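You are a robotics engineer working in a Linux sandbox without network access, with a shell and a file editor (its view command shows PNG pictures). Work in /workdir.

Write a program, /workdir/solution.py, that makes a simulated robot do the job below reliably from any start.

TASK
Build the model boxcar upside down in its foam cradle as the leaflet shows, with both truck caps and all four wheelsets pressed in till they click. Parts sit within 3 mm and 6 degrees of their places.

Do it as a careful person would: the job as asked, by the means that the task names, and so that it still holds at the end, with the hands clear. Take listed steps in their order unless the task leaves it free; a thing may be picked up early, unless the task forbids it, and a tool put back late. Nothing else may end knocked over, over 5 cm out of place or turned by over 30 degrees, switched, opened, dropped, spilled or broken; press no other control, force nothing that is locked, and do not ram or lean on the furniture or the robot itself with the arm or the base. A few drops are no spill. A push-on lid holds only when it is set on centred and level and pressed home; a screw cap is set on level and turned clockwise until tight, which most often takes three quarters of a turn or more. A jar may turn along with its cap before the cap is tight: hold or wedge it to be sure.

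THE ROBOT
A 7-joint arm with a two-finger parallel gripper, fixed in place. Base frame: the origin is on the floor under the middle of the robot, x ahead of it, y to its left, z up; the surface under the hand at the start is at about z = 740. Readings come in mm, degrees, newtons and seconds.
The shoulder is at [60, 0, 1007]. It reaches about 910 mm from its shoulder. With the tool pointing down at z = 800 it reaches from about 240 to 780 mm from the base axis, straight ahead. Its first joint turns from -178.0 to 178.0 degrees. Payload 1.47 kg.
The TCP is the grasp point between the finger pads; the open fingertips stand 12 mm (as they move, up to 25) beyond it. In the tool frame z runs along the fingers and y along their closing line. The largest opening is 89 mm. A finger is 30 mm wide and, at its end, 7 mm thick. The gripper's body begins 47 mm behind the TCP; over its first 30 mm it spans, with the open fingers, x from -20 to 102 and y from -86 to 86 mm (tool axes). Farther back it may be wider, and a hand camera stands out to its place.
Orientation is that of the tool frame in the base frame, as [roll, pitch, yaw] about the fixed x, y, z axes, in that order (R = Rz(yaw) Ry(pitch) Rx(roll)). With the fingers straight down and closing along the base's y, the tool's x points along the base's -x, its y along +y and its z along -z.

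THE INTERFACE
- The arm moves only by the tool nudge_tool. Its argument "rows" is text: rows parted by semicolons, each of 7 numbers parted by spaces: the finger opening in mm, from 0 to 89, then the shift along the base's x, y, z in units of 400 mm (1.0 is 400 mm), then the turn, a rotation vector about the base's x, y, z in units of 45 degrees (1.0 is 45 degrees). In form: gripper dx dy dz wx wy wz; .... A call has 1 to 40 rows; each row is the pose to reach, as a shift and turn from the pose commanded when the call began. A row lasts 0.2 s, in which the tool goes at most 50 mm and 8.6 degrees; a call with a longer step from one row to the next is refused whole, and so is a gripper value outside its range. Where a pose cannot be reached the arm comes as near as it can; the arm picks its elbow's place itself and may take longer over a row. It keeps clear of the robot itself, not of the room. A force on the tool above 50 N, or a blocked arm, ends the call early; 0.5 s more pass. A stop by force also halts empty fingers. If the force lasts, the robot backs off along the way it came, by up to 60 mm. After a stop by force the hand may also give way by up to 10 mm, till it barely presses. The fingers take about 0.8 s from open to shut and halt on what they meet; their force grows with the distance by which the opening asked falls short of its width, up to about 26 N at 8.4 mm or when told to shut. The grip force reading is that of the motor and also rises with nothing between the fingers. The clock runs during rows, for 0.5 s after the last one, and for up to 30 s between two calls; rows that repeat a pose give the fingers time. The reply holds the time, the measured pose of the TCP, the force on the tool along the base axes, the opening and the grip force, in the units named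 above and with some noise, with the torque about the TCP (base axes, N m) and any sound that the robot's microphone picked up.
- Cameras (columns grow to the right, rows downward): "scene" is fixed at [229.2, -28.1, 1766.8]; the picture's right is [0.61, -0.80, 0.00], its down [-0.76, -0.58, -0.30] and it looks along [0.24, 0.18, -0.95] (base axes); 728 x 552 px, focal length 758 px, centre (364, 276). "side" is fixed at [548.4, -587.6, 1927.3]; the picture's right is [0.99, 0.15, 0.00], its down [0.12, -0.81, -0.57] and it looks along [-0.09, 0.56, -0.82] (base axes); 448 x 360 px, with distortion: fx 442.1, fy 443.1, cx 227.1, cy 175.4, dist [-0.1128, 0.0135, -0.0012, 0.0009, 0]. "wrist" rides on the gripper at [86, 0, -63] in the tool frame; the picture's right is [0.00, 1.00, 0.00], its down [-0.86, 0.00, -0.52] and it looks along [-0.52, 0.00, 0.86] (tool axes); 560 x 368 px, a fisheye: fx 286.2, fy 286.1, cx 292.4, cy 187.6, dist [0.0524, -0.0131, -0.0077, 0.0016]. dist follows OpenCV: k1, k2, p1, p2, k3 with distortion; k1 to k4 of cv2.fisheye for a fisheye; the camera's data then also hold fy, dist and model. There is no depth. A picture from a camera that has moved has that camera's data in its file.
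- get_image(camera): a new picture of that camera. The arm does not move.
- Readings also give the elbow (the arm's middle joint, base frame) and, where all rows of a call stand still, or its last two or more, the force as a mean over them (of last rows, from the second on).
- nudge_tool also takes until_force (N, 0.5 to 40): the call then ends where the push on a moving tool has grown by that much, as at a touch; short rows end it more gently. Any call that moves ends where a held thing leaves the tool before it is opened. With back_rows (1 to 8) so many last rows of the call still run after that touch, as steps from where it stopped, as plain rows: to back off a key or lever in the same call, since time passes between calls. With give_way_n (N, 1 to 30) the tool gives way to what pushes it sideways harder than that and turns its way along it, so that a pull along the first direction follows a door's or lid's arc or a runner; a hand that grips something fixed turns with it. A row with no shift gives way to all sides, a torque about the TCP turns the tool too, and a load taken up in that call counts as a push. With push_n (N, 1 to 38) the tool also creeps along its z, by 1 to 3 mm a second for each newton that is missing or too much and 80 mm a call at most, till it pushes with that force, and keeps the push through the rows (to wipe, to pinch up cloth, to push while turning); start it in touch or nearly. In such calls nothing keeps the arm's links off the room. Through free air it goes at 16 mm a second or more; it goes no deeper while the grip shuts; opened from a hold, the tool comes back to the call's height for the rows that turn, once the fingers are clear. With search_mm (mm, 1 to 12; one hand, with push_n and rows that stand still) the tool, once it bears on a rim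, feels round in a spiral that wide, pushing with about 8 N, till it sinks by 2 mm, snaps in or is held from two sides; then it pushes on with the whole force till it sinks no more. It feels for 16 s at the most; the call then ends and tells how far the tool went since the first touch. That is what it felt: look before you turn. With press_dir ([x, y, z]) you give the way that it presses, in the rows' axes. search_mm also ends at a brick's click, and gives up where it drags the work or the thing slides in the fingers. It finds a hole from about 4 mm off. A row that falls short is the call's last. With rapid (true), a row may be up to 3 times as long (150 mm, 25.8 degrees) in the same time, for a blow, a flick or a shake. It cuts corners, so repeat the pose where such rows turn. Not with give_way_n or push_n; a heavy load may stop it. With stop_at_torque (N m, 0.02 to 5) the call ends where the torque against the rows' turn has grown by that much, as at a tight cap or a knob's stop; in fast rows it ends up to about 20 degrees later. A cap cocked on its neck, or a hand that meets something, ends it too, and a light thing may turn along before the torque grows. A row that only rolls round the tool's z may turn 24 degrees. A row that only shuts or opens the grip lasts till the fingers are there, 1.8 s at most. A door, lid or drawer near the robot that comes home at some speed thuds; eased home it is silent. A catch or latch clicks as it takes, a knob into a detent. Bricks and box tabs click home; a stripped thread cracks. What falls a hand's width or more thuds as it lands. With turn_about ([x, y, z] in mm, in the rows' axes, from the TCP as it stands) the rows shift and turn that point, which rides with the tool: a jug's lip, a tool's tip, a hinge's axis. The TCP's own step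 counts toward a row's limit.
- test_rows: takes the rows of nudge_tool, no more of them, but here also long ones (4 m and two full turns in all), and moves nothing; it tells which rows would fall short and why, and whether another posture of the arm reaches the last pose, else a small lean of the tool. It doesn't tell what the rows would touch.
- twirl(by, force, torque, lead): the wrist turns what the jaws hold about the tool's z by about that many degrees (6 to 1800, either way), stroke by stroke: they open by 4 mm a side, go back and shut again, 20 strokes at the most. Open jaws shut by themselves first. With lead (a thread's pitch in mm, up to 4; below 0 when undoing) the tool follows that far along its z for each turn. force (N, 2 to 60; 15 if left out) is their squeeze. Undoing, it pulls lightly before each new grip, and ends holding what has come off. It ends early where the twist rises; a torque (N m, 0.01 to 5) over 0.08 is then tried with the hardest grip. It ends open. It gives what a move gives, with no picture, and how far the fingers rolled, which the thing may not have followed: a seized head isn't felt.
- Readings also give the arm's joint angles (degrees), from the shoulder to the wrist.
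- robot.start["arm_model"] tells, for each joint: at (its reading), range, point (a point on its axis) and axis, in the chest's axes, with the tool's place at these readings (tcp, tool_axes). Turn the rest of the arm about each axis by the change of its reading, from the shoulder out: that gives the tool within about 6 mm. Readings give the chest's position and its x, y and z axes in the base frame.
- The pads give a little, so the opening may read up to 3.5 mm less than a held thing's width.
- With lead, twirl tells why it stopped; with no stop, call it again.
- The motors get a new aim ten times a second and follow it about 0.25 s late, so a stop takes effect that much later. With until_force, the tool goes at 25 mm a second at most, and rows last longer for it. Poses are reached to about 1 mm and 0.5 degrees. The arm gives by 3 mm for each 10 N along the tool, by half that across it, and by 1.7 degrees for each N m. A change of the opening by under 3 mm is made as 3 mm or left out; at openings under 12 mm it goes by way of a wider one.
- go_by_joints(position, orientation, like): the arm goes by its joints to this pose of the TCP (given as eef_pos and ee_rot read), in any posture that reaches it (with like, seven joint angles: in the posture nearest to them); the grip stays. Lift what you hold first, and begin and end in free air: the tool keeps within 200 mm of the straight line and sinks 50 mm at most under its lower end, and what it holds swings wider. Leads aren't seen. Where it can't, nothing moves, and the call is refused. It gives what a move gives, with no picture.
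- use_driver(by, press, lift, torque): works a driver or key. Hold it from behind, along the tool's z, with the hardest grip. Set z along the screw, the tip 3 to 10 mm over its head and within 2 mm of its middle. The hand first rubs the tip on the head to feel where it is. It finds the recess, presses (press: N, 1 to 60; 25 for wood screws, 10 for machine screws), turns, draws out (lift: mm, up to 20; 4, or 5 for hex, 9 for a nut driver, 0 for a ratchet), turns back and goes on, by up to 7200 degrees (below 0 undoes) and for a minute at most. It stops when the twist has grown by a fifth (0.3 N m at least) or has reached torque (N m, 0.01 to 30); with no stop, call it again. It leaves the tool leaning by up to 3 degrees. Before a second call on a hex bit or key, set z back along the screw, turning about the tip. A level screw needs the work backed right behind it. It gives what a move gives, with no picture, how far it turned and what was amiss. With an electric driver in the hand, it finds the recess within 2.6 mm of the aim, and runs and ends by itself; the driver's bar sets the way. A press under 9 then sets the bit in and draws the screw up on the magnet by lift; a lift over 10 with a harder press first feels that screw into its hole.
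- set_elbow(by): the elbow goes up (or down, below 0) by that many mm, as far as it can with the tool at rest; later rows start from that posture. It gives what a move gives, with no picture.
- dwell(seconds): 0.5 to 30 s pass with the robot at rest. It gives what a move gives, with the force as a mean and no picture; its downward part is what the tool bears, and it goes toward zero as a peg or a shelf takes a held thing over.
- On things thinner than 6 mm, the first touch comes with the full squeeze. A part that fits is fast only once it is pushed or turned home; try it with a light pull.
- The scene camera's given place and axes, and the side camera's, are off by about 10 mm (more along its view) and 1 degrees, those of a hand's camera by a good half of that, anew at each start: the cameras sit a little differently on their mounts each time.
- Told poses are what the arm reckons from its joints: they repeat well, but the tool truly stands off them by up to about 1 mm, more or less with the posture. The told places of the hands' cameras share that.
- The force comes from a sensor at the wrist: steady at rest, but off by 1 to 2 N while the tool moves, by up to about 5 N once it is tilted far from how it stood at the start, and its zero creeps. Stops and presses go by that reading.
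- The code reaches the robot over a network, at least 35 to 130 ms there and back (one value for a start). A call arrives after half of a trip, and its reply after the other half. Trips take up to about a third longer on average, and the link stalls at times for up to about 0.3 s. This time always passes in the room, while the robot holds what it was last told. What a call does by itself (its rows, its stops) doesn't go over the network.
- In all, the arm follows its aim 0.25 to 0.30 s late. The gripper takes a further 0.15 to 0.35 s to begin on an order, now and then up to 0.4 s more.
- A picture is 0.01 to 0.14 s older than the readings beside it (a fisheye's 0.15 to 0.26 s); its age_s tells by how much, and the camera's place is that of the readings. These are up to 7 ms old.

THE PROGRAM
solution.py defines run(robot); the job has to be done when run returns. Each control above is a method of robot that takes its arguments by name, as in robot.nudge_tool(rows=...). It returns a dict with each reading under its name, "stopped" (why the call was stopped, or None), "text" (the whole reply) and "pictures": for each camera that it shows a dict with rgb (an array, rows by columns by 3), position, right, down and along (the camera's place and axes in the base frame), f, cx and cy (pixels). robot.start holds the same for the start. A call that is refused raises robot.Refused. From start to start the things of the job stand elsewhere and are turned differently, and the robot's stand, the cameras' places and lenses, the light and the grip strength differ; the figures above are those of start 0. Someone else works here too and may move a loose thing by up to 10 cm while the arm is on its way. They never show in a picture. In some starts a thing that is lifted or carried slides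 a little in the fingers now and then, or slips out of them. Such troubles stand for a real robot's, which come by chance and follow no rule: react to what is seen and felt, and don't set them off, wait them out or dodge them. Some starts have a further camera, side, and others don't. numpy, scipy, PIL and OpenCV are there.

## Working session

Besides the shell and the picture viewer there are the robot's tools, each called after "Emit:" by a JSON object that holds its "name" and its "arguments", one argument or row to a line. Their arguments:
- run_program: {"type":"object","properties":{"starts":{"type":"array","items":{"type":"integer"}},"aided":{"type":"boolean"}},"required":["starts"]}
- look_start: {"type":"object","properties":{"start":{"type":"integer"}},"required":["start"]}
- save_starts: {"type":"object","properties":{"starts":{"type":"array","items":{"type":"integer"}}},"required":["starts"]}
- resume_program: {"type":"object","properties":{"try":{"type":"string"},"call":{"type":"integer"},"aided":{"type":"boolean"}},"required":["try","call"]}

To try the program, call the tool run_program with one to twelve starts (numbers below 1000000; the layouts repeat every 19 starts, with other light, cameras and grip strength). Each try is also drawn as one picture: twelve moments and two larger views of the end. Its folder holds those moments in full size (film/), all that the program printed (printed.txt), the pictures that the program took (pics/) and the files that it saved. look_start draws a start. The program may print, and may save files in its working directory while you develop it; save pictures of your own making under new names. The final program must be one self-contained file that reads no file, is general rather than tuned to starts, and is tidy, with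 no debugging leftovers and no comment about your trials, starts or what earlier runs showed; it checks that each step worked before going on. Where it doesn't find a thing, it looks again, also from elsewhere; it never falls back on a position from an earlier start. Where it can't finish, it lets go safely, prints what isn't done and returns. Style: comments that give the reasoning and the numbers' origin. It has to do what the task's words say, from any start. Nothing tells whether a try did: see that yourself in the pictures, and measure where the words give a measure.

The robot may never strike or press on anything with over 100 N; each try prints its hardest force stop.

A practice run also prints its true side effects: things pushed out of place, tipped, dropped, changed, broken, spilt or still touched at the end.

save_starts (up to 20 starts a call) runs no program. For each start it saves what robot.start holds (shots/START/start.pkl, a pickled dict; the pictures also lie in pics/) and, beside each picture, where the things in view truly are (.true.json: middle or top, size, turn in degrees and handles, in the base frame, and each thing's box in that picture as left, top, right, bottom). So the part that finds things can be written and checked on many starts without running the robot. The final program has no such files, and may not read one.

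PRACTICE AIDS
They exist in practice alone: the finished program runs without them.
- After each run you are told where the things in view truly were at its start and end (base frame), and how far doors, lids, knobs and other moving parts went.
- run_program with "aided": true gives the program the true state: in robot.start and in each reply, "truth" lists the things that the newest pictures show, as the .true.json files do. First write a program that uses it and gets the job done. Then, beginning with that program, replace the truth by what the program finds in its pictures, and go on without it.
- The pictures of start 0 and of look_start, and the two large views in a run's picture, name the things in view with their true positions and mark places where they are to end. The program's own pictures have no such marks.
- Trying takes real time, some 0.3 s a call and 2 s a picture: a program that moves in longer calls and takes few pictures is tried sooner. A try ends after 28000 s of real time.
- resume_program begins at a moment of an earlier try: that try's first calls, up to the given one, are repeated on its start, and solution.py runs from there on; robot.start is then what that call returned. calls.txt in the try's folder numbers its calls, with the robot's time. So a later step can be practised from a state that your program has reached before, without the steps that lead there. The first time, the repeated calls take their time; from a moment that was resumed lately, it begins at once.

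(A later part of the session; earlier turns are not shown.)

```bash
cd /workdir && ls && wc -l src/*.py && cat src/a_geom.py src/b_shape.py src/c_parts.py
```

```text
__pycache__
_lib.py
cal0.pkl
det.pkl
dev.py
m1.py
m2.py
m3.py
m4.py
m5.py
map.py
mk.sh
mont.py
pics
runs
shots
solution.py
src
start0
t_body.py
t_det.py
t_det2.py
t_det3.py
t_leaf.py
t_leaf2.py
t_leaf3.py
t_plan.py
truth.py
v
   78 src/a_geom.py
  148 src/b_shape.py
   99 src/c_parts.py
  193 src/d_fit.py
  100 src/e_room.py
   99 src/f_arm.py
  147 src/g_pilot.py
  264 src/h_find.py
   28 src/x1.py
   38 src/x2.py
   41 src/x3.py
   31 src/xbase.py
   28 src/y1.py
   26 src/z_log.py
 1320 total
import copy
import functools
import itertools

import cv2
import numpy as np
from scipy.spatial.transform import Rotation


# ---------------------------------------------------------------- poses
# A pose is a 4 x 4 matrix, in mm. Angles are in degrees.

UP = np.array([0.0, 0.0, 1.0])


def pose(place=(0, 0, 0), turn=None):
    T = np.eye(4)
    T[:3, 3] = place
    if turn is not None:
        T[:3, :3] = turn
    return T


def spin(axis, degrees):
    return Rotation.from_euler(axis, degrees, degrees=True).as_matrix()


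def flat(x=0.0, y=0.0, z=0.0, yaw=0.0):
    return pose((x, y, z), spin("z", yaw))


def inv(T):
    return pose(-T[:3, :3].T @ T[:3, 3], T[:3, :3].T)


def apply(T, points):
    return np.asarray(points, float) @ T[:3, :3].T + T[:3, 3]


def shifted(T, by):
    return pose(T[:3, 3] + by, T[:3, :3])


def twist(six):
    """The pose for a shift and a rotation vector."""
    return pose(six[:3], Rotation.from_rotvec(six[3:], degrees=True).as_matrix())


def untwist(T):
    return np.r_[T[:3, 3], Rotation.from_matrix(T[:3, :3]).as_rotvec(degrees=True)]


def yaw_of(T):
    return np.degrees(np.arctan2(T[1, 0], T[0, 0]))


def lean_of(T):
    """The angle between a pose's z axis and the vertical."""
    return np.degrees(np.arccos(np.clip(T[2, 2], -1, 1)))


def wrap(angle, period=360.0):
    return (angle + period / 2) % period - period / 2


def norm(v):
    return np.linalg.norm(v, axis=-1)


def unit(v):
    return v / np.maximum(norm(v), 1e-9)[..., None]


def downward(heading):
    """The tool's axes with the fingers straight down and the camera towards this heading."""
    return spin("z", heading) @ np.diag([1.0, -1.0, -1.0])


# ---------------------------------------------------------------- shapes

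class Solid:
    """Outlines (the first is the outer one, the rest are holes), extruded along an axis.

    An outline is a circle (a, b, radius) or an anticlockwise list of corners, in the two
    other axes. With marked_ends, the ends count as edges also where they meet another solid.
    """

    SKIN = 0.04  # edge points stand off by this much, so that a solid doesn't hide its own edges

    def __init__(self, outlines, axis, lo, hi, marked_ends=False):
        self.outlines, self.lo, self.hi = outlines, min(lo, hi), max(lo, hi)
        self.marked_ends = marked_ends
        self.axes = np.eye(3)[[k for k in range(3) if k != axis] + [axis]]
        loops = []
        for k, outline in enumerate(outlines):
            if np.ndim(outline) == 1:
                t = np.linspace(0, 2 * np.pi, 24, endpoint=False)
                radius = outline[2] / (np.cos(np.pi / 24) if k else 1)
                outline = np.c_[np.cos(t), np.sin(t)] * radius + outline[:2]
            loops.append(np.array(outline, float))
        self.tails = np.vstack(loops)
        self.sides = np.vstack([np.roll(loop, -1, 0) - loop for loop in loops])
        self.corners = np.array([np.r_[c, h] for c in loops[0] for h in (lo, hi)]) @ self.axes

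    def covers(self, q):
        """Which plane points lie within the outlines (even-odd rule)."""
        t = (q[:, 1:] - self.tails[:, 1]) / np.where(self.sides[:, 1] == 0, 1e-12, self.sides[:, 1])
        crossed = (t >= 0) & (t < 1) & (q[:, :1] < self.tails[:, 0] + t * self.sides[:, 0])
        return crossed.sum(1) % 2 == 1

    def contains(self, points):
        q = points @ self.axes.T
        return (q[:, 2] > self.lo) & (q[:, 2] < self.hi) & self.covers(q[:, :2] + 1e-7)

    def hides(self, points, eye):
        """For which points the line of sight from the eye passes through this solid."""
        p = points @ self.axes.T
        d = self.axes @ eye - p
        d[d == 0] = 1e-9
        t0 = (np.r_[self.tails.min(0), self.lo] - p) / d
        t1 = (np.r_[self.tails.max(0), self.hi] - p) / d
        enter = np.maximum(np.minimum(t0, t1).max(1), 0)
        leave = np.minimum(np.maximum(t0, t1).min(1), 1)
        hit = leave > enter
        if hit.any():
            q = (p + d * enter[:, None])[hit, :2] + 1e-7
            run = (d * (leave - enter)[:, None])[hit, :2]
            gap = self.tails - q[:, None]
            det = run[:, :1] * self.sides[:, 1] - run[:, 1:] * self.sides[:, 0]
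            det[det == 0] = 1e-12
            s = (gap[..., 0] * self.sides[:, 1] - gap[..., 1] * self.sides[:, 0]) / det
            t = (gap[..., 0] * run[:, 1:] - gap[..., 1] * run[:, :1]) / det
            cuts = ((s > 0) & (s < 1) & (t >= 0) & (t <= 1)).any(1)
            hit[hit] = cuts | self.covers(q + run / 2)
        return hit

    def heights(self, spacing):
        n = max(1, int((self.hi - self.lo) / spacing + 0.37))
        return self.lo + (self.hi - self.lo) * (np.arange(n) + 0.5) / n

    def edges(self, spacing):
        """Rows of (point, direction, normal of one face, normal of the other) along the edges."""
        rows = []
        for k, outline in enumerate(self.outlines):
            sign = -1 if k else 1
            if np.ndim(outline) == 1:
                n = max(16, int(2 * np.pi * outline[2] / spacing))
                t = (np.arange(n) + 0.5) * 2 * np.pi / n
                rim = [(outline[:2] + outline[2] * o, sign * o) for o in np.c_[np.cos(t), np.sin(t)]]
            else:
                corners = np.array(outline, float)
                sides = np.roll(corners, -1, 0) - corners
                outs = sign * unit(sides[:, ::-1] * [1, -1])
                rim = []
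                for corner, side, out, before in zip(corners, sides, outs, np.roll(outs, 1, 0)):
                    n = int(norm(side) / spacing + 0.37)
                    rim += [(corner + side * (i + 0.5) / n, out) for i in range(n)]
                    if before @ side < -0.3 * norm(side):
                        rows += [(np.r_[corner, h], UP, np.r_[before, 0], np.r_[out, 0])
                                 for h in self.heights(spacing)]
            for (q, out), (h, way) in itertools.product(rim, ((self.lo, -1), (self.hi, 1))):
                if self.marked_ends:
                    h -= way * 3 * self.SKIN
                rows.append((np.r_[q, h], np.r_[-out[1], out[0], 0], np.r_[out, 0], way * UP))
        return np.array(rows) @ self.axes

    def flanks(self, eye, spacing):
        """Rows as from edges, along the two lines where a round solid turns away from the eye."""
        outline = self.outlines[0]
        if np.ndim(outline) != 1:
            return np.zeros((0, 4, 3))
        to_eye = (self.axes @ eye)[:2] - outline[:2]
        if norm(to_eye) < 1.5 * outline[2]:
            return np.zeros((0, 4, 3))
        rows = []
        for way in (-1, 1):
            t = np.arctan2(to_eye[1], to_eye[0]) + way * np.arccos(outline[2] / norm(to_eye))
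            out, round_ = np.array([np.cos(t), np.sin(t), 0]), np.array([-np.sin(t), np.cos(t), 0])
            rows += [(np.r_[outline[:2], h] + outline[2] * out, UP, out + 0.1 * round_, out - 0.1 * round_)
                     for h in self.heights(spacing)]
        return np.array(rows) @ self.axes


def box(x0, x1, y0, y1, z0, z1):
    (x0, x1), (y0, y1) = sorted((x0, x1)), sorted((y0, y1))
    return Solid([[(x0, y0), (x1, y0), (x1, y1), (x0, y1)]], 2, z0, z1)


def oblong(x, y):
    return [(-x, -y), (x, -y), (x, y), (-x, y)]


class Shape:
    """A rigid thing made of solids. The blanks only hide things: they have no edges to be matched."""

    def __init__(self, solids, spacing=1.2, blanks=()):
        self.solids, self.spacing, self.blanks = solids, spacing, list(blanks)
        self.corners = np.vstack([s.corners for s in solids + self.blanks])
        kept = [np.zeros((0, 4, 3))]
        for solid in solids:
            rows = solid.edges(spacing)
            seam = np.zeros(len(rows), bool)
            for other, (a, b) in itertools.product(solids + self.blanks, ((2, 3), (3, 2))):
                if other is not solid:
                    seam |= other.contains(rows[:, 0] + Solid.SKIN * (2 * rows[:, a] - rows[:, b]))
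            kept.append(rows[~seam])
        self.rows = np.vstack(kept)

    def hides(self, points, eye):
        hidden = np.zeros(len(points), bool)
        for solid in self.solids + self.blanks:
            hidden |= solid.hides(points, eye)
        return hidden

    def all_edges(self, eye):
        return np.vstack([self.rows] + [s.flanks(eye, self.spacing) for s in self.solids])

    def seen_edges(self, eye):
        """The edge rows in sight of the eye, and which of them are outline rather than crease."""
        rows = self.all_edges(eye)
        facing = np.einsum("nkj,nj->nk", rows[:, 2:], eye - rows[:, 0]) > 0
        seen = facing.any(1)
        seen[seen] = ~self.hides(rows[seen, 0] + Solid.SKIN * (rows[seen, 2] + rows[seen, 3]), eye)
        return rows[seen], ~facing[seen].all(1), np.flatnonzero(seen)


# ---------------------------------------------------------------- the kit
# All sizes are in mm and were measured by fitting these shapes to close-up pictures. A part's
# frame has z up as the part is to be fitted, with the origin on its underside (a wheelset: its axle).

POST, PIN = 80.0, 30.0      # the tall posts and the short pins, from the body's middle
POST_HEIGHT = 19.0
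BODY_HEIGHT = 64.0          # the body's upper face over the table
PLATE, RING, BOLSTER = 2.5, 3.5, 5.0  # thicknesses of what is stacked on a post
SLOT, AXLE = 18.0, 11.0     # a seated axle, in its truck's frame
SIDES = (-1, 1)


def mirrored(half):
    return half + [(-a, b) for a, b in half[::-1]]


BODY = Shape([box(-114, 114, -28, 28, -36, 0)]
             + [Solid([(s * POST, 0, 3.5)], 2, 0, POST_HEIGHT - 0.4) for s in SIDES]
             + [Solid([(s * PIN, 0, 2.5)], 2, 0, 5) for s in SIDES],
             spacing=1.5, blanks=[box(-122, 122, -36, 36, -BODY_HEIGHT, -35.99)])

SIDE_FRAME = mirrored([(12.2, 0), (25, 5), (24.5, 16), (21.2, 16), (20.1, 14.4), (20.1, 9.7),
                       (16.1, 9.7), (16.1, 14.4), (15, 16)])


class Grip:
    """Where the pads take a part: their middle, the turn of the hand, and the part's width there.

    The point's z is the lowest that the fingertips may go. With play, the jaws open that much wider.
    """

    def __init__(self, point, turns, width, play=12, fits=False):
        self.point, self.turns, self.width, self.fits = np.array(point, float), turns, width, fits
        self.opening = width + play


class Kind:
    """A kind of part: how many there are, its shape, its period of symmetry about z, its grips."""

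    def __init__(self, name, count, shape, period, grips):
        self.name, self.count, self.shape, self.period, self.grips = name, count, shape, period, grips
        self.low, self.high = shape.corners.min(0), shape.corners.max(0)
        self.middle = (self.low + self.high) / 2

    def bulk(self):
        return np.prod((self.high - self.low)[:2])


WEIGHT = Kind(
    "steel weight", 1,
    Shape([Solid([oblong(43, 11), (PIN, 0, 3), (-PIN, 0, 3)], 2, 0, 9)]), 180,
    [Grip((0, 0, 2), (0, 180), 22, fits=True)])
UNDERFRAME = Kind(
    "underframe", 1,
    Shape([Solid([oblong(113, 23), (POST, 0, 4), (-POST, 0, 4)], 2, 0, PLATE), box(-47, 47, -15, 15, PLATE, 13)]
          + [box(a * 104, a * 113, b * 5, b * 7.5, PLATE, 6) for a in SIDES for b in SIDES], spacing=1.5), 180,
    [Grip((0, 0, 6.5), (0, 180), 30, fits=True)])
COUPLER = Kind(
    "coupler", 2,
    Shape([Solid([(0, 0, 8.5), (0, 0, 3.9)], 2, 0, RING), box(7, 34, -4, 4, 0, RING),
           box(34, 39, -7, 7, 0, 10.7), box(39, 46, 1.5, 7, 0, 10.7)], spacing=0.8), 360,
    [Grip((0, 0, 0.5), (0, 180), 17, fits=True), Grip((37, 0, 1), (0, 180), 14),
     Grip((18.75, 0, 0.5), (90, 270), 54.5)])
TRUCK = Kind(
    "truck frame", 2,
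    Shape([Solid([oblong(7, 20), (0, 0, 4)], 2, 0, BOLSTER)]
          + [Solid([SIDE_FRAME], 1, s * 20, s * 24) for s in SIDES], spacing=0.8), 180,
    [Grip((0, 0, 7.5), (0, 180), 48, fits=True), Grip((0, 0, 0.8), (90, 270), 14)])
CAP = Kind(
    "truck cap", 2, Shape([Solid([(0, 0, 7)], 2, 0, 10.7)], spacing=0.8), 0,
    [Grip((0, 0, 3), range(0, 360, 15), 14, fits=True)])
WHEELSET = Kind(
    "wheelset", 4,
    Shape([Solid([(0, 0, 2.25)], 1, -14.75, 14.75, marked_ends=True)]
          + [Solid([(0, 0, radius)], 1, s * a, s * b) for s in SIDES
             for radius, a, b in ((10.5, 14.75, 15.75), (9.5, 15.75, 18.7), (1.4, 18.7, 25))], spacing=0.8), 180,
    [Grip((0, 0, 3.3), (0, 180), 37.4, play=10, fits=True)]
    + [Grip((0, s * 8, -9), (90, 270), 21) for s in SIDES])
HOLDER = Kind("wheelset holder", 1, Shape([box(-88, 88, -26, 26, 0, 7)], spacing=2), 180, [])
KINDS = (UNDERFRAME, TRUCK, WEIGHT, COUPLER, WHEELSET, CAP, HOLDER)


def tip_length(opening):
    """How far the fingertips stand beyond the TCP: they swing on 55 mm links (checked by touch)."""
    return np.sqrt(55.0**2 - (opening / 2 - 9.0) ** 2) - 29.8


# A finger's outline from its tip up: (from, to, thickness behind the pad's face).
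FINGER = ((0, 18, 7), (18, 38, 14), (38, 54, 22), (52, 70, 36))


@functools.lru_cache(None)
def finger_screen(opening):
    """What the fingers hide from the hand's camera, a millimetre too large all round."""
    tip, y = tip_length(opening), opening / 2
    return Shape([], blanks=[box(-16.5, 16.5, s * (y - 0.5), s * (y + thick + 1), tip - top, tip - foot + 1)
                             for s in SIDES for foot, top, thick in FINGER])
```

```bash
cd /workdir && cat src/d_fit.py src/e_room.py
```

```text
# ---------------------------------------------------------------- fitting shapes to pictures

class Guess:
    """A pose to be fitted, with the spread of what is known beforehand (mm and degrees, own axes)."""

    def __init__(self, T, spread):
        self.T, self.prior, self.spread = T.copy(), T.copy(), np.array(spread, float)


def told_pose(picture):
    axes = np.c_[picture["right"], picture["down"], picture["along"]]
    return pose(picture["position"], Rotation.from_matrix(axes).as_matrix())


class View:
    """A picture with its lens, the tool's pose and the opening of the fingers at that moment."""

    def __init__(self, picture, tool, mount, opening=None):
        self.rgb = np.asarray(picture["rgb"], np.float32)[..., :3]
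        self.focal = np.array([picture["f"], picture.get("fy", picture["f"])])
        self.centre = np.array([picture["cx"], picture["cy"]])
        self.fisheye = picture.get("model") == "fisheye"
        self.dist = np.array(picture.get("dist", np.zeros(5)), float)
        self.tool, self.mount, self.opening = tool, mount, opening
        self.slack = Guess(np.eye(4), [1e-4] * 6)
        self.tones = cv2.GaussianBlur(np.sqrt(self.rgb + 8) * 16, (0, 0), 0.5)

    def tensor(self):
        """The structure tensor: the local means of gx gx, gx gy and gy gy, over all colours."""
        gx, gy = (cv2.Sobel(self.tones, -1, *order) / 8 for order in ((1, 0), (0, 1)))
        return cv2.GaussianBlur(np.dstack([(a * b).sum(-1) for a, b in ((gx, gx), (gx, gy), (gy, gy))]), (0, 0), 1)

    def camera(self):
        return self.tool @ self.slack.T @ self.mount.T

    def project(self, points):
        """Pixels for points in the camera's frame."""
        x, z, k = points[..., :2], points[..., 2:], self.dist
        if self.fisheye:
            t = np.arctan2(norm(x)[..., None], z)
            q = unit(x) * t * (1 + k[0] * t**2 + k[1] * t**4 + k[2] * t**6 + k[3] * t**8)
        else:
            q = x / np.maximum(z, 1e-3)
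            r2 = np.minimum(norm(q)[..., None] ** 2, 2.0)
            q = q * (1 + k[0] * r2 + k[1] * r2**2 + k[4] * r2**3)
        return q * self.focal + self.centre

    def pixels(self, points):
        """Pixels for points in the base frame."""
        return self.project(apply(inv(self.camera()), points))

    def framed(self, uv, margin=3):
        height, width = self.rgb.shape[:2]
        inside = (uv >= margin).all(-1) & (uv <= np.array([width, height]) - 1 - margin).all(-1)
        # The fisheye's corners are black from about 1.05 focal lengths out.
        return inside & (norm((uv - self.centre) / self.focal) < 1.0)


def sample(image, uv):
    """Bilinear samples of a picture at an array of pixels."""
    x = np.clip(uv[..., 0], 0, image.shape[1] - 1.001)
    y = np.clip(uv[..., 1], 0, image.shape[0] - 1.001)
    i, j = y.astype(int), x.astype(int)
    a, b = (y - i)[..., None], (x - j)[..., None]
    return ((image[i, j] * (1 - b) + image[i, j + 1] * b) * (1 - a)
            + (image[i + 1, j] * (1 - b) + image[i + 1, j + 1] * b) * a)


def sharpness(tensor, normals, grain):
    """How much of the change in the picture runs along these normals, 0 to 1; little if it is faint."""
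    (xx, xy, yy), (x, y) = np.moveaxis(tensor, -1, 0), np.moveaxis(normals, -1, 0)
    return (xx * x * x + 2 * xy * x * y + yy * y * y) / (xx + yy + grain)


class Sighting:
    """One shape in one view. Its guess is in the tool's frame if it is held, else in the base frame.

    The screens are other sightings in that view which may stand in front of it.
    """

    def __init__(self, view, shape, guess, held=False, screens=()):
        self.view, self.shape, self.guess, self.held, self.screens = view, shape, guess, held, list(screens)

    def in_camera(self):
        camera = self.view.mount.T if self.held else self.view.camera()
        return inv(camera) @ self.guess.T

    def outline(self):
        """Finds the edge points in sight, their pixels, and the outward normals in the picture."""
        view, T = self.view, self.in_camera()
        rows, outer, self.index = self.shape.seen_edges(inv(T)[:3, 3])
        points = apply(T, rows[:, 0])
        uv = view.project(points)
        seen = view.framed(uv) & (points[:, 2] > 10)
        screens = [(s.shape, s.in_camera()) for s in self.screens]
        if view.opening is not None:
            screens.append((finger_screen(round(view.opening)), inv(view.mount.T)))
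        for shape, S in screens:
            seen[seen] = ~shape.hides(apply(inv(S), points[seen]), inv(S)[:3, 3])
        rows, points, self.uv = rows[seen], points[seen], uv[seen]
        self.points, self.outer, self.index = rows[:, 0], outer[seen], self.index[seen]
        along = view.project(points + 0.1 * rows[:, 1] @ T[:3, :3].T) - self.uv
        outward = view.project(points + 0.1 * (rows[:, 2] + rows[:, 3]) @ T[:3, :3].T) - self.uv
        self.normals = unit(along[:, ::-1] * [1, -1])
        self.normals *= np.where((self.normals * outward).sum(1) < 0, -1, 1)[:, None]
        # Points that crowd on one pixel (far or foreshortened edges) share a single vote.
        self.share = np.minimum(1.0, norm(along) * 10 * self.shape.spacing / 2)
        return self

    def contrast(self, steps):
        """The change of colour per pixel across each edge point, at these distances from it."""
        uv = self.uv[:, None] + self.normals[:, None] * steps[:, None]
        across = self.normals[:, None] * 0.5
        along = across[..., ::-1] * [2, -2]
        change = sum(sample(self.view.tones, uv + k * along + across)
                     - sample(self.view.tones, uv + k * along - across) for k in (-1, 0, 1))
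        return norm(change) / 3

    def match(self, reach):
        """Pairs each edge point with the likeliest edge in the picture within so many pixels."""
        self.outline()
        steps = np.arange(-np.ceil(reach) - 1, np.ceil(reach) + 1.1, 0.5)
        c = self.contrast(steps)
        peaks = (c[:, 1:-1] >= c[:, :-2]) & (c[:, 1:-1] > c[:, 2:])
        k = 1 + np.argmax(peaks * np.sqrt(c[:, 1:-1]) * np.exp(-(steps[1:-1] / reach) ** 2), axis=1)
        i = np.arange(len(k))
        before, peak, after = c[i, k - 1], c[i, k], c[i, k + 1]
        self.gaps = steps[k] + 0.25 * np.clip((after - before) / (2 * peak - before - after + 1e-6), -1, 1)
        self.targets = self.uv + self.normals * self.gaps[:, None]
        # Grain and soft shadows change by up to 3 levels a pixel, true edges by 6 and more.
        self.strength = peaks.any(1) * peak**4 / (peak**4 + 5.0**4)
        self.weights = self.strength * self.share * np.where(self.outer, 1.0, 0.3)

    def equations(self, scale):
        """The residuals, their robust weights, and their slopes by each guess that they depend on."""
        view, T = self.view, self.in_camera()
        points = apply(T, self.points)
        uv = view.project(points)
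        residuals = ((self.targets - uv) * self.normals).sum(1)
        slope = np.stack([((view.project(points + 0.01 * e) - uv) * self.normals).sum(1) * 100
                          for e in np.eye(3)], axis=1)

        def by_twist(frame):
            g = slope @ frame[:3, :3]
            return np.c_[g, np.radians(np.cross(apply(inv(frame), points), g))]

        slopes = {self.guess: by_twist(T), view.mount: -by_twist(np.eye(4))}
        if not self.held:
            slopes[view.slack] = -by_twist(inv(view.mount.T))
        return residuals, self.weights / (1 + (residuals / scale) ** 2) ** 2, slopes

    def hunt(self, moves):
        """Moves the guess by the one of these moves that puts the most of the outline on edges."""
        if not len(self.outline().points):
            return
        T, moves = self.in_camera(), np.array(moves)
        every = len(self.points) // 150 + 1
        points = np.einsum("nij,mj->nmi", (T @ moves)[:, :3], np.c_[self.points, np.ones(len(self.points))][::every])
        tensor = cv2.remap(self.view.tensor, self.view.project(points).astype(np.float32), None, cv2.INTER_LINEAR)
        votes = (self.share * np.where(self.outer, 1.0, 0.3))[::every]
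        scores = sharpness(tensor, self.normals[::every], 20) ** 2 @ votes
        self.guess.T = self.guess.prior = self.guess.T @ moves[scores.argmax()]

    def agreement(self):
        """The share of the outline that lies within about a pixel of an edge in the picture."""
        self.match(1.5)
        votes = self.share * self.outer
        return (votes * self.strength * np.exp(-self.gaps**2 / 2)).sum() / max(votes.sum(), 8.0)


def fit(sightings, guesses, reaches=(5, 3, 2, 1.5, 1.5)):
    """Moves the guesses till the shapes lie on their edges: Gauss-Newton with a shrinking search."""
    at = {g: slice(6 * k, 6 * k + 6) for k, g in enumerate(guesses)}
    for reach in reaches:
        for sighting in sightings:
            sighting.match(reach)
        for _ in range(3):
            H = np.diag(np.concatenate([g.spread**-2.0 for g in guesses]))
            b = H @ np.concatenate([untwist(inv(g.T) @ g.prior) for g in guesses])
            for sighting in sightings:
                residuals, weights, slopes = sighting.equations(0.8 * reach)
                slopes = {g: J for g, J in slopes.items() if g in at}
                for g, J in slopes.items():
                    b[at[g]] += J.T @ (weights * residuals)
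                    for h, K in slopes.items():
                        H[at[g], at[h]] += J.T @ (K * weights[:, None])
            step = np.linalg.solve(H, b)
            for g in guesses:
                g.T = g.T @ twist(step[at[g]])
    return np.sqrt(np.diag(np.linalg.inv(H))).reshape(-1, 6)


# ---------------------------------------------------------------- clearance
# A block is a box in space, as four rows: its middle and its three half edges.

def block(x0, x1, y0, y1, z0, z1):
    low, high = np.array([x0, y0, z0], float), np.array([x1, y1, z1], float)
    return np.vstack([(low + high) / 2, np.diag(abs(high - low) / 2)])


def placed(T, blocks):
    moved = np.reshape(blocks, (-1, 4, 3)) @ T[:3, :3].T
    moved[:, 0] += T[:3, 3]
    return moved


def bounds(solid):
    return block(*np.c_[solid.corners.min(0), solid.corners.max(0)].ravel())


@functools.lru_cache(None)
def blocks_of(shape):
    return np.array([bounds(solid) for solid in shape.solids])


def parting(a, b, axes):
    """The widest gap between blocks a and b along any of these axes; below 0 where they overlap."""
    def along(rows):
        return abs(axes @ np.swapaxes(rows, -1, -2)).sum(-1)

    gaps = along(a[..., :1, :] - b[..., :1, :]) - along(a[..., 1:, :]) - along(b[..., 1:, :])
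    return np.where(norm(axes) > 0.5, gaps, -np.inf).max(-1)


def clearance(moving, standing, enough=25.0):
    """The least gap between two sets of blocks, by the separating axis test."""
    near = parting(moving[:, None], standing[None], unit(standing[None, :, 1:])) < enough
    if not near.any():
        return enough
    a, b = (blocks[k] for blocks, k in zip((moving, standing), np.nonzero(near)))
    A, B = unit(a[:, 1:]), unit(b[:, 1:])
    across = np.cross(A[:, :, None], B[:, None]).reshape(-1, 9, 3)
    across = unit(across) * (norm(across) > 1e-3)[..., None]
    return min(enough, parting(a, b, np.concatenate([A, B, across], axis=1)).min())


SHOULDER = np.array([60.0, 0.0, 1007.0])


def wrist_frame(tool):
    """The frame of the wrist's bend, with x towards the shoulder: 247 mm up the tool and 76 mm off it."""
    back = -tool[:3, 2]
    foot = tool[:3, 3] + 247 * back
    inward = unit(SHOULDER - foot - back * ((SHOULDER - foot) @ back))
    return pose(foot + 76 * inward, np.c_[inward, np.cross(back, inward), back])


def in_reach(tool):
    """The upper arm and the forearm span 649 mm when straight; both ends of their range are avoided."""
    return 150 < norm(wrist_frame(tool)[:3, 3] - SHOULDER) < 636


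def finger_blocks(opening):
    tip, y = tip_length(opening), opening / 2
    return np.array([block(-15, 15, s * y, s * (y + thick), tip - top, tip - foot)
                     for s in SIDES for foot, top, thick in FINGER])


def hand_blocks(tool, opening):
    """The fingers, the palm, the camera, the last joint and the housing of the wrist's bend."""
    hand = [block(-24, 24, -57, 57, -77, -45), block(-40, 40, -57, 57, -150, -77),
            block(0, 104, -22, 22, -100, -45), block(-48, 48, -48, 48, -300, -150)]
    return np.vstack([placed(tool, np.vstack([finger_blocks(opening), hand])),
                      placed(wrist_frame(tool), block(-55, 60, -60, 115, -55, 55))])


# The cradle is fixed to the bench, so the furniture is known once the body has been found. The
# bench's frame lies on the table under the body's middle, with x along the body to the right and
# y towards the wall. Each block has about 5 mm to spare.
TABLE_LOW, TABLE_HIGH = np.array([-395.0, -214.0]), np.array([430.0, 207.0])
CRADLE = np.array([block(-126, 126, -40, 40, 0, 29), block(-115, 115, -29, 29, 0, BODY_HEIGHT)]
                  + [block(s * POST - 4, s * POST + 4, -4, 4, 0, BODY_HEIGHT + POST_HEIGHT) for s in SIDES])
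FURNITURE = np.array([
    block(-900, 1200, 202, 400, -700, 1200),  # wall
    block(-900, -410, -215, 400, -700, 1200),  # shelving on the left
    block(429, 700, -43, 2, 0, 90), block(429, 700, 28, 75, 0, 118),  # bridge piers on the right
    block(440, 700, -120, -70, 0, 66), block(478, 700, -214, -120, 0, 90),  # abutment, signal
    block(490, 1200, -70, 207, 0, 330)])  # the next kit with its leaflet
TABLE_TOP = block(-410, 1200, -214, 207, -60, -3)  # sunk by 3 mm, as fingertips may come right down

# The leaflet leans back by 18 degrees. Its frame lies on the middle of its foot, with z up the sheet.
LEAFLET_LEAN = pose(turn=spin("x", -18))
LEAFLET_WIDTH, LEAFLET_HEIGHT = 420.0, 305.0


def leaflet_blocks(foot, spare=4.0):
    """The sheet, and its prop behind it as four steps."""
    x = LEAFLET_WIDTH / 2 + spare
    prop = [block(-x, x, 23 * k + 25, 140, 0, 72 * k + 72) for k in range(4)]
    return np.vstack([placed(foot @ LEAFLET_LEAN, block(-x, x, -3, 30, 0, LEAFLET_HEIGHT + 4)), placed(foot, prop)])
```

```bash
cd /workdir && cat src/f_arm.py src/g_pilot.py
```

```text
# ---------------------------------------------------------------- the arm

class Trouble(Exception):
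    """A step did not work; the text says why."""


def azimuth(tool):
    x, y, _ = wrist_frame(tool)[:3, 3] - SHOULDER
    return np.degrees(np.arctan2(y, x))


def swing_and_heading(tool):
    """Splits the tool's turn into a heading, followed by a swing (a rotation vector) off the plumb."""
    axis = np.cross(-UP, tool[:3, 2])
    swing = unit(axis) * np.arctan2(norm(axis), -tool[2, 2])
    return swing, yaw_of(Rotation.from_rotvec(-swing).as_matrix() @ tool[:3, :3])


def wind(tool):
    """About what the last joint reads in this pose. It ends at 175 degrees either way."""
    return wrap(azimuth(tool) - swing_and_heading(tool)[1])


def stride(start, end, step, wound=None):
    """Poses from start (left out) to end, turning the way that keeps the last joint in its range."""
    (swing0, heading0), (swing1, heading1) = swing_and_heading(start), swing_and_heading(end)
    wind0 = wind(start) if wound is None else wound + wrap(wind(start) - wound)
    turn = wrap(azimuth(end) - azimuth(start)) + wind0 - wind(end)
    if abs(wrap(heading1 - heading0)) < 8:
        turn = wrap(heading1 - heading0)
    degrees = np.hypot(turn, np.degrees(norm(swing1 - swing0)))
    count = int(max(1, np.ceil(norm(end[:3, 3] - start[:3, 3]) / step), np.ceil(degrees / 7)))
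    return [pose(start[:3, 3] + t * (end - start)[:3, 3],
                 Rotation.from_rotvec(swing0 + t * (swing1 - swing0)).as_matrix() @ downward(heading0 + t * turn))
            for t in np.arange(1, count + 1) / count]


class Arm:
    """Moves in absolute poses. The robot's rows count from the pose last commanded, the aim."""

    def __init__(self, robot):
        self.robot = robot
        self.note(robot.start)
        self.aim, self.opening = self.tool, min(89.0, self.width)
        self.told_mount = inv(self.tool) @ told_pose(robot.start["pictures"]["wrist"])
        self.mount = Guess(self.told_mount, [8, 8, 8, 0.6, 0.6, 0.6])

    def note(self, reply):
        self.tool = pose(reply["eef_pos"], Rotation.from_euler("xyz", reply["ee_rot"], degrees=True).as_matrix())
        self.width, self.force = reply["width"], np.array(reply["contact_force"])
        self.wound, self.stopped, self.text = reply["joint angles"][6], reply["stopped"], reply["text"]
        self.elbow = np.array(reply["elbow"])

    def rows(self, poses):
        rows, last = [], np.zeros(3)
        for T in poses:
            turn = Rotation.from_matrix(T[:3, :3] @ self.aim[:3, :3].T).as_rotvec(degrees=True)
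            # Past half a turn the rotation vector has to run on, not flip over.
            last = min(turn, turn - 360 * unit(turn), key=lambda vector: norm(vector - last))
            values = (self.opening, *(T[:3, 3] - self.aim[:3, 3]) / 400, *last / 45)
            rows.append(" ".join(f"{value:.6f}" for value in values))
        return "; ".join(rows)

    def can_follow(self, poses):
        every = len(poses) // 40 + 1
        return "would fall short" not in self.robot.test_rows(rows=self.rows(poses[::-every][::-1]))["text"]

    def follow(self, poses, **options):
        """Runs through the poses, a row each, and tells whether nothing ended that early."""
        for k in range(0, len(poses), 36):
            some = poses[k:k + 36]
            self.note(self.robot.nudge_tool(rows=self.rows(some), **options))
            self.aim = some[-1]
            miss = untwist(inv(self.aim) @ self.tool)
            if self.stopped or norm(miss[:3]) > 2.5 or norm(miss[3:]) > 2:
                self.aim = self.tool
                return False
        return True

    def go(self, goal, step=30, rest=1, **options):
        return self.follow(stride(self.aim, goal, step, self.wound) + [goal] * rest, **options)

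    def rise(self, height, step=15):
        return self.go(shifted(self.aim, height * UP), step)

    def sink(self, depth, force, step=1.0):
        """Goes straight down by at most this depth, and tells whether it met that force on the way."""
        self.go(shifted(self.aim, -depth * UP), step, rest=0, until_force=force)
        return bool(self.stopped)

    def jaws(self, opening):
        self.opening = float(np.clip(opening, 0, 89))
        return self.follow([self.aim] * 3)

    def look(self):
        picture = self.robot.get_image(camera="wrist")["pictures"]["wrist"]
        return View(picture, told_pose(picture) @ inv(self.told_mount), self.mount, self.width)


# ---------------------------------------------------------------- ways over the bench

class Thing:
    """A part of the kit where it was last seen."""

    def __init__(self, kind, T, score=1.0):
        self.kind, self.T, self.score, self.fitted = kind, T, score, False

    def middle(self):
        return apply(self.T, self.kind.middle)

    def blocks(self):
        return placed(self.T, blocks_of(self.kind.shape))

    def overlaps(self, other):
        """Whether the two can't both be there. Parts may lie on the holder."""
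        if (self.kind is HOLDER) != (other.kind is HOLDER):
            return False
        twins = self.kind is other.kind and norm(self.middle() - other.middle()) < 10
        return twins or clearance(self.blocks(), other.blocks()) < -3


class Bench:
    """What is known of the workplace."""

    def __init__(self, body):
        self.set_body(body)
        self.leaflet = None
        self.things = []

    def set_body(self, body):
        # The wall is on the far side from the robot.
        if apply(inv(body), SHOULDER)[1] > 0:
            body = body @ flat(yaw=180)
        self.body, self.frame = body, body @ flat(z=-BODY_HEIGHT)
        self.level = self.frame[2, 3]
        xs, ys = (np.arange(low + 5, high, 15.0) for low, high in zip(TABLE_LOW, TABLE_HIGH))
        self.cells = apply(self.frame, grid_of(xs, ys))
        self.unseen = np.ones(self.cells.shape[:2])

    def leaflet_blocks(self):
        if self.leaflet is None:  # till it is measured, all the room behind the cradle is its own
            return leaflet_blocks(self.frame @ flat(y=45), spare=120)
        return leaflet_blocks(self.leaflet)

    def blocks(self, without=()):
        fixed = placed(self.frame, np.vstack([CRADLE, FURNITURE, [TABLE_TOP]]))
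        return np.vstack([fixed, self.leaflet_blocks()] + [t.blocks() for t in self.things if t not in without])

    def over_table(self, points, margin=0.0):
        xy = apply(inv(self.frame), points)[..., :2]
        return (xy > TABLE_LOW + margin).all(-1) & (xy < TABLE_HIGH - margin).all(-1)


class Pilot:
    """Takes the hand, and what it holds, from place to place without touching anything."""

    def __init__(self, arm, bench):
        self.arm, self.bench = arm, bench
        self.held, self.in_hand = None, None  # the thing, and its pose in the tool's frame

    def gap(self, tool, opening, obstacles):
        moving = hand_blocks(tool, opening)
        if self.held:
            moving = np.vstack([moving, placed(tool @ self.in_hand, blocks_of(self.held.kind.shape))])
        return clearance(moving, obstacles)

    def ways(self, start, goal):
        """Lists of corners: up, over and down, the lowest first, then by way of the bench's front."""
        def raised(T, height):
            return shifted(T, max(0.0, self.bench.level + height - T[2, 3]) * UP)

        def in_front(T, height):
            x = np.clip(apply(inv(self.bench.frame), T[:3, 3])[0], -200, 200)
            return pose(apply(self.bench.frame, (x, -130, height)), T[:3, :3])

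        # With the TCP 75 mm up, the fingertips and a held part pass over all that lies on the table.
        for height in (75, 105, 135, 170, 220):
            yield [raised(start, height), raised(goal, height), goal]
        for height in (135, 220):
            for between in ([goal], [start], [start, goal]):
                yield [raised(start, height), *(in_front(T, height) for T in between), raised(goal, height), goal]

    def route(self, goal, opening):
        """The rows of the first way that is clear and in reach, or None."""
        arm, obstacles = self.arm, self.bench.blocks(without=[self.held])
        opening = max(opening, arm.width)
        margin = min(10.0, *(self.gap(T, opening, obstacles) - 0.5 for T in (arm.aim, goal)))
        for corners in self.ways(arm.aim, goal):
            rows, checks = [], []
            for a, b in zip([arm.aim] + corners, corners):
                if not np.allclose(a, b, atol=1e-3):
                    wound = None if rows else arm.wound
                    rows += stride(a, b, 32, wound) + [b]  # a repeated row keeps the corner from being cut
                    checks += stride(a, b, 10, wound)
            if all(in_reach(T) and self.gap(T, opening, obstacles) >= margin for T in checks):
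                if not rows or arm.can_follow(rows):
                    return rows + [goal]
        return None

    def travel(self, goal, opening=None):
        """Goes there by a clear way, if there is one, and tells whether it arrived."""
        arm = self.arm
        self.raise_elbow()
        opening = arm.opening if opening is None else opening
        rows = self.route(goal, arm.width if self.held else opening)
        if rows is None:
            return False
        arm.opening = opening
        return arm.follow(rows)

    def raise_elbow(self):
        """The arm lets its elbow drift sideways, where it would come near the shelving."""
        outward = unit((wrist_frame(self.arm.tool)[:3, 3] - SHOULDER) * [1, 1, 0])
        if abs(np.cross(UP, outward) @ (self.arm.elbow - SHOULDER)) > 70:
            self.arm.note(self.arm.robot.set_elbow(by=100))
            self.arm.aim = self.arm.tool

    def viewpoints(self, point, distance, heading=None):
        """Poses that show this point in the part of the picture that the fingers leave free, best first."""
        # That part reaches from -6 to 43 degrees off the tool's z.
        camera = self.arm.mount.T[:3, 3]
        in_tool = camera + distance * spin("y", -20) @ UP
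        wish = swing_and_heading(self.arm.aim)[1] if heading is None else heading
        outward = np.cross(unit((point - SHOULDER) * [1, 1, 0]), UP)
        options = []
        for turn, pitch, lean in itertools.product(range(0, 360, 30), (0, 20), (0, 15, 30)):
            axes = Rotation.from_rotvec(lean * outward, degrees=True).as_matrix()
            axes = axes @ downward(wish + turn) @ spin("y", pitch)
            T = pose(point - axes @ in_tool, axes)
            slant = np.degrees(np.arccos(unit(apply(T, camera) - point)[2]))
            cost = slant + 0.3 * lean + abs(wrap(turn)) * (0.05 if heading is None else 0.5)
            if in_reach(T) and abs(wind(T)) < 135:
                options.append((cost, T))
        obstacles = self.bench.blocks(without=[self.held])
        for _, T in sorted(options, key=lambda option: option[0]):
            if self.gap(T, 89, obstacles) > 20:
                yield T

    def look_at(self, point, distance, heading=None):
        """A picture of this point from about so far away, or None where the hand can't get to see it."""
        for T in itertools.islice(self.viewpoints(point, distance, heading), 4):
            if self.travel(T):
                return self.arm.look()
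        return None
```

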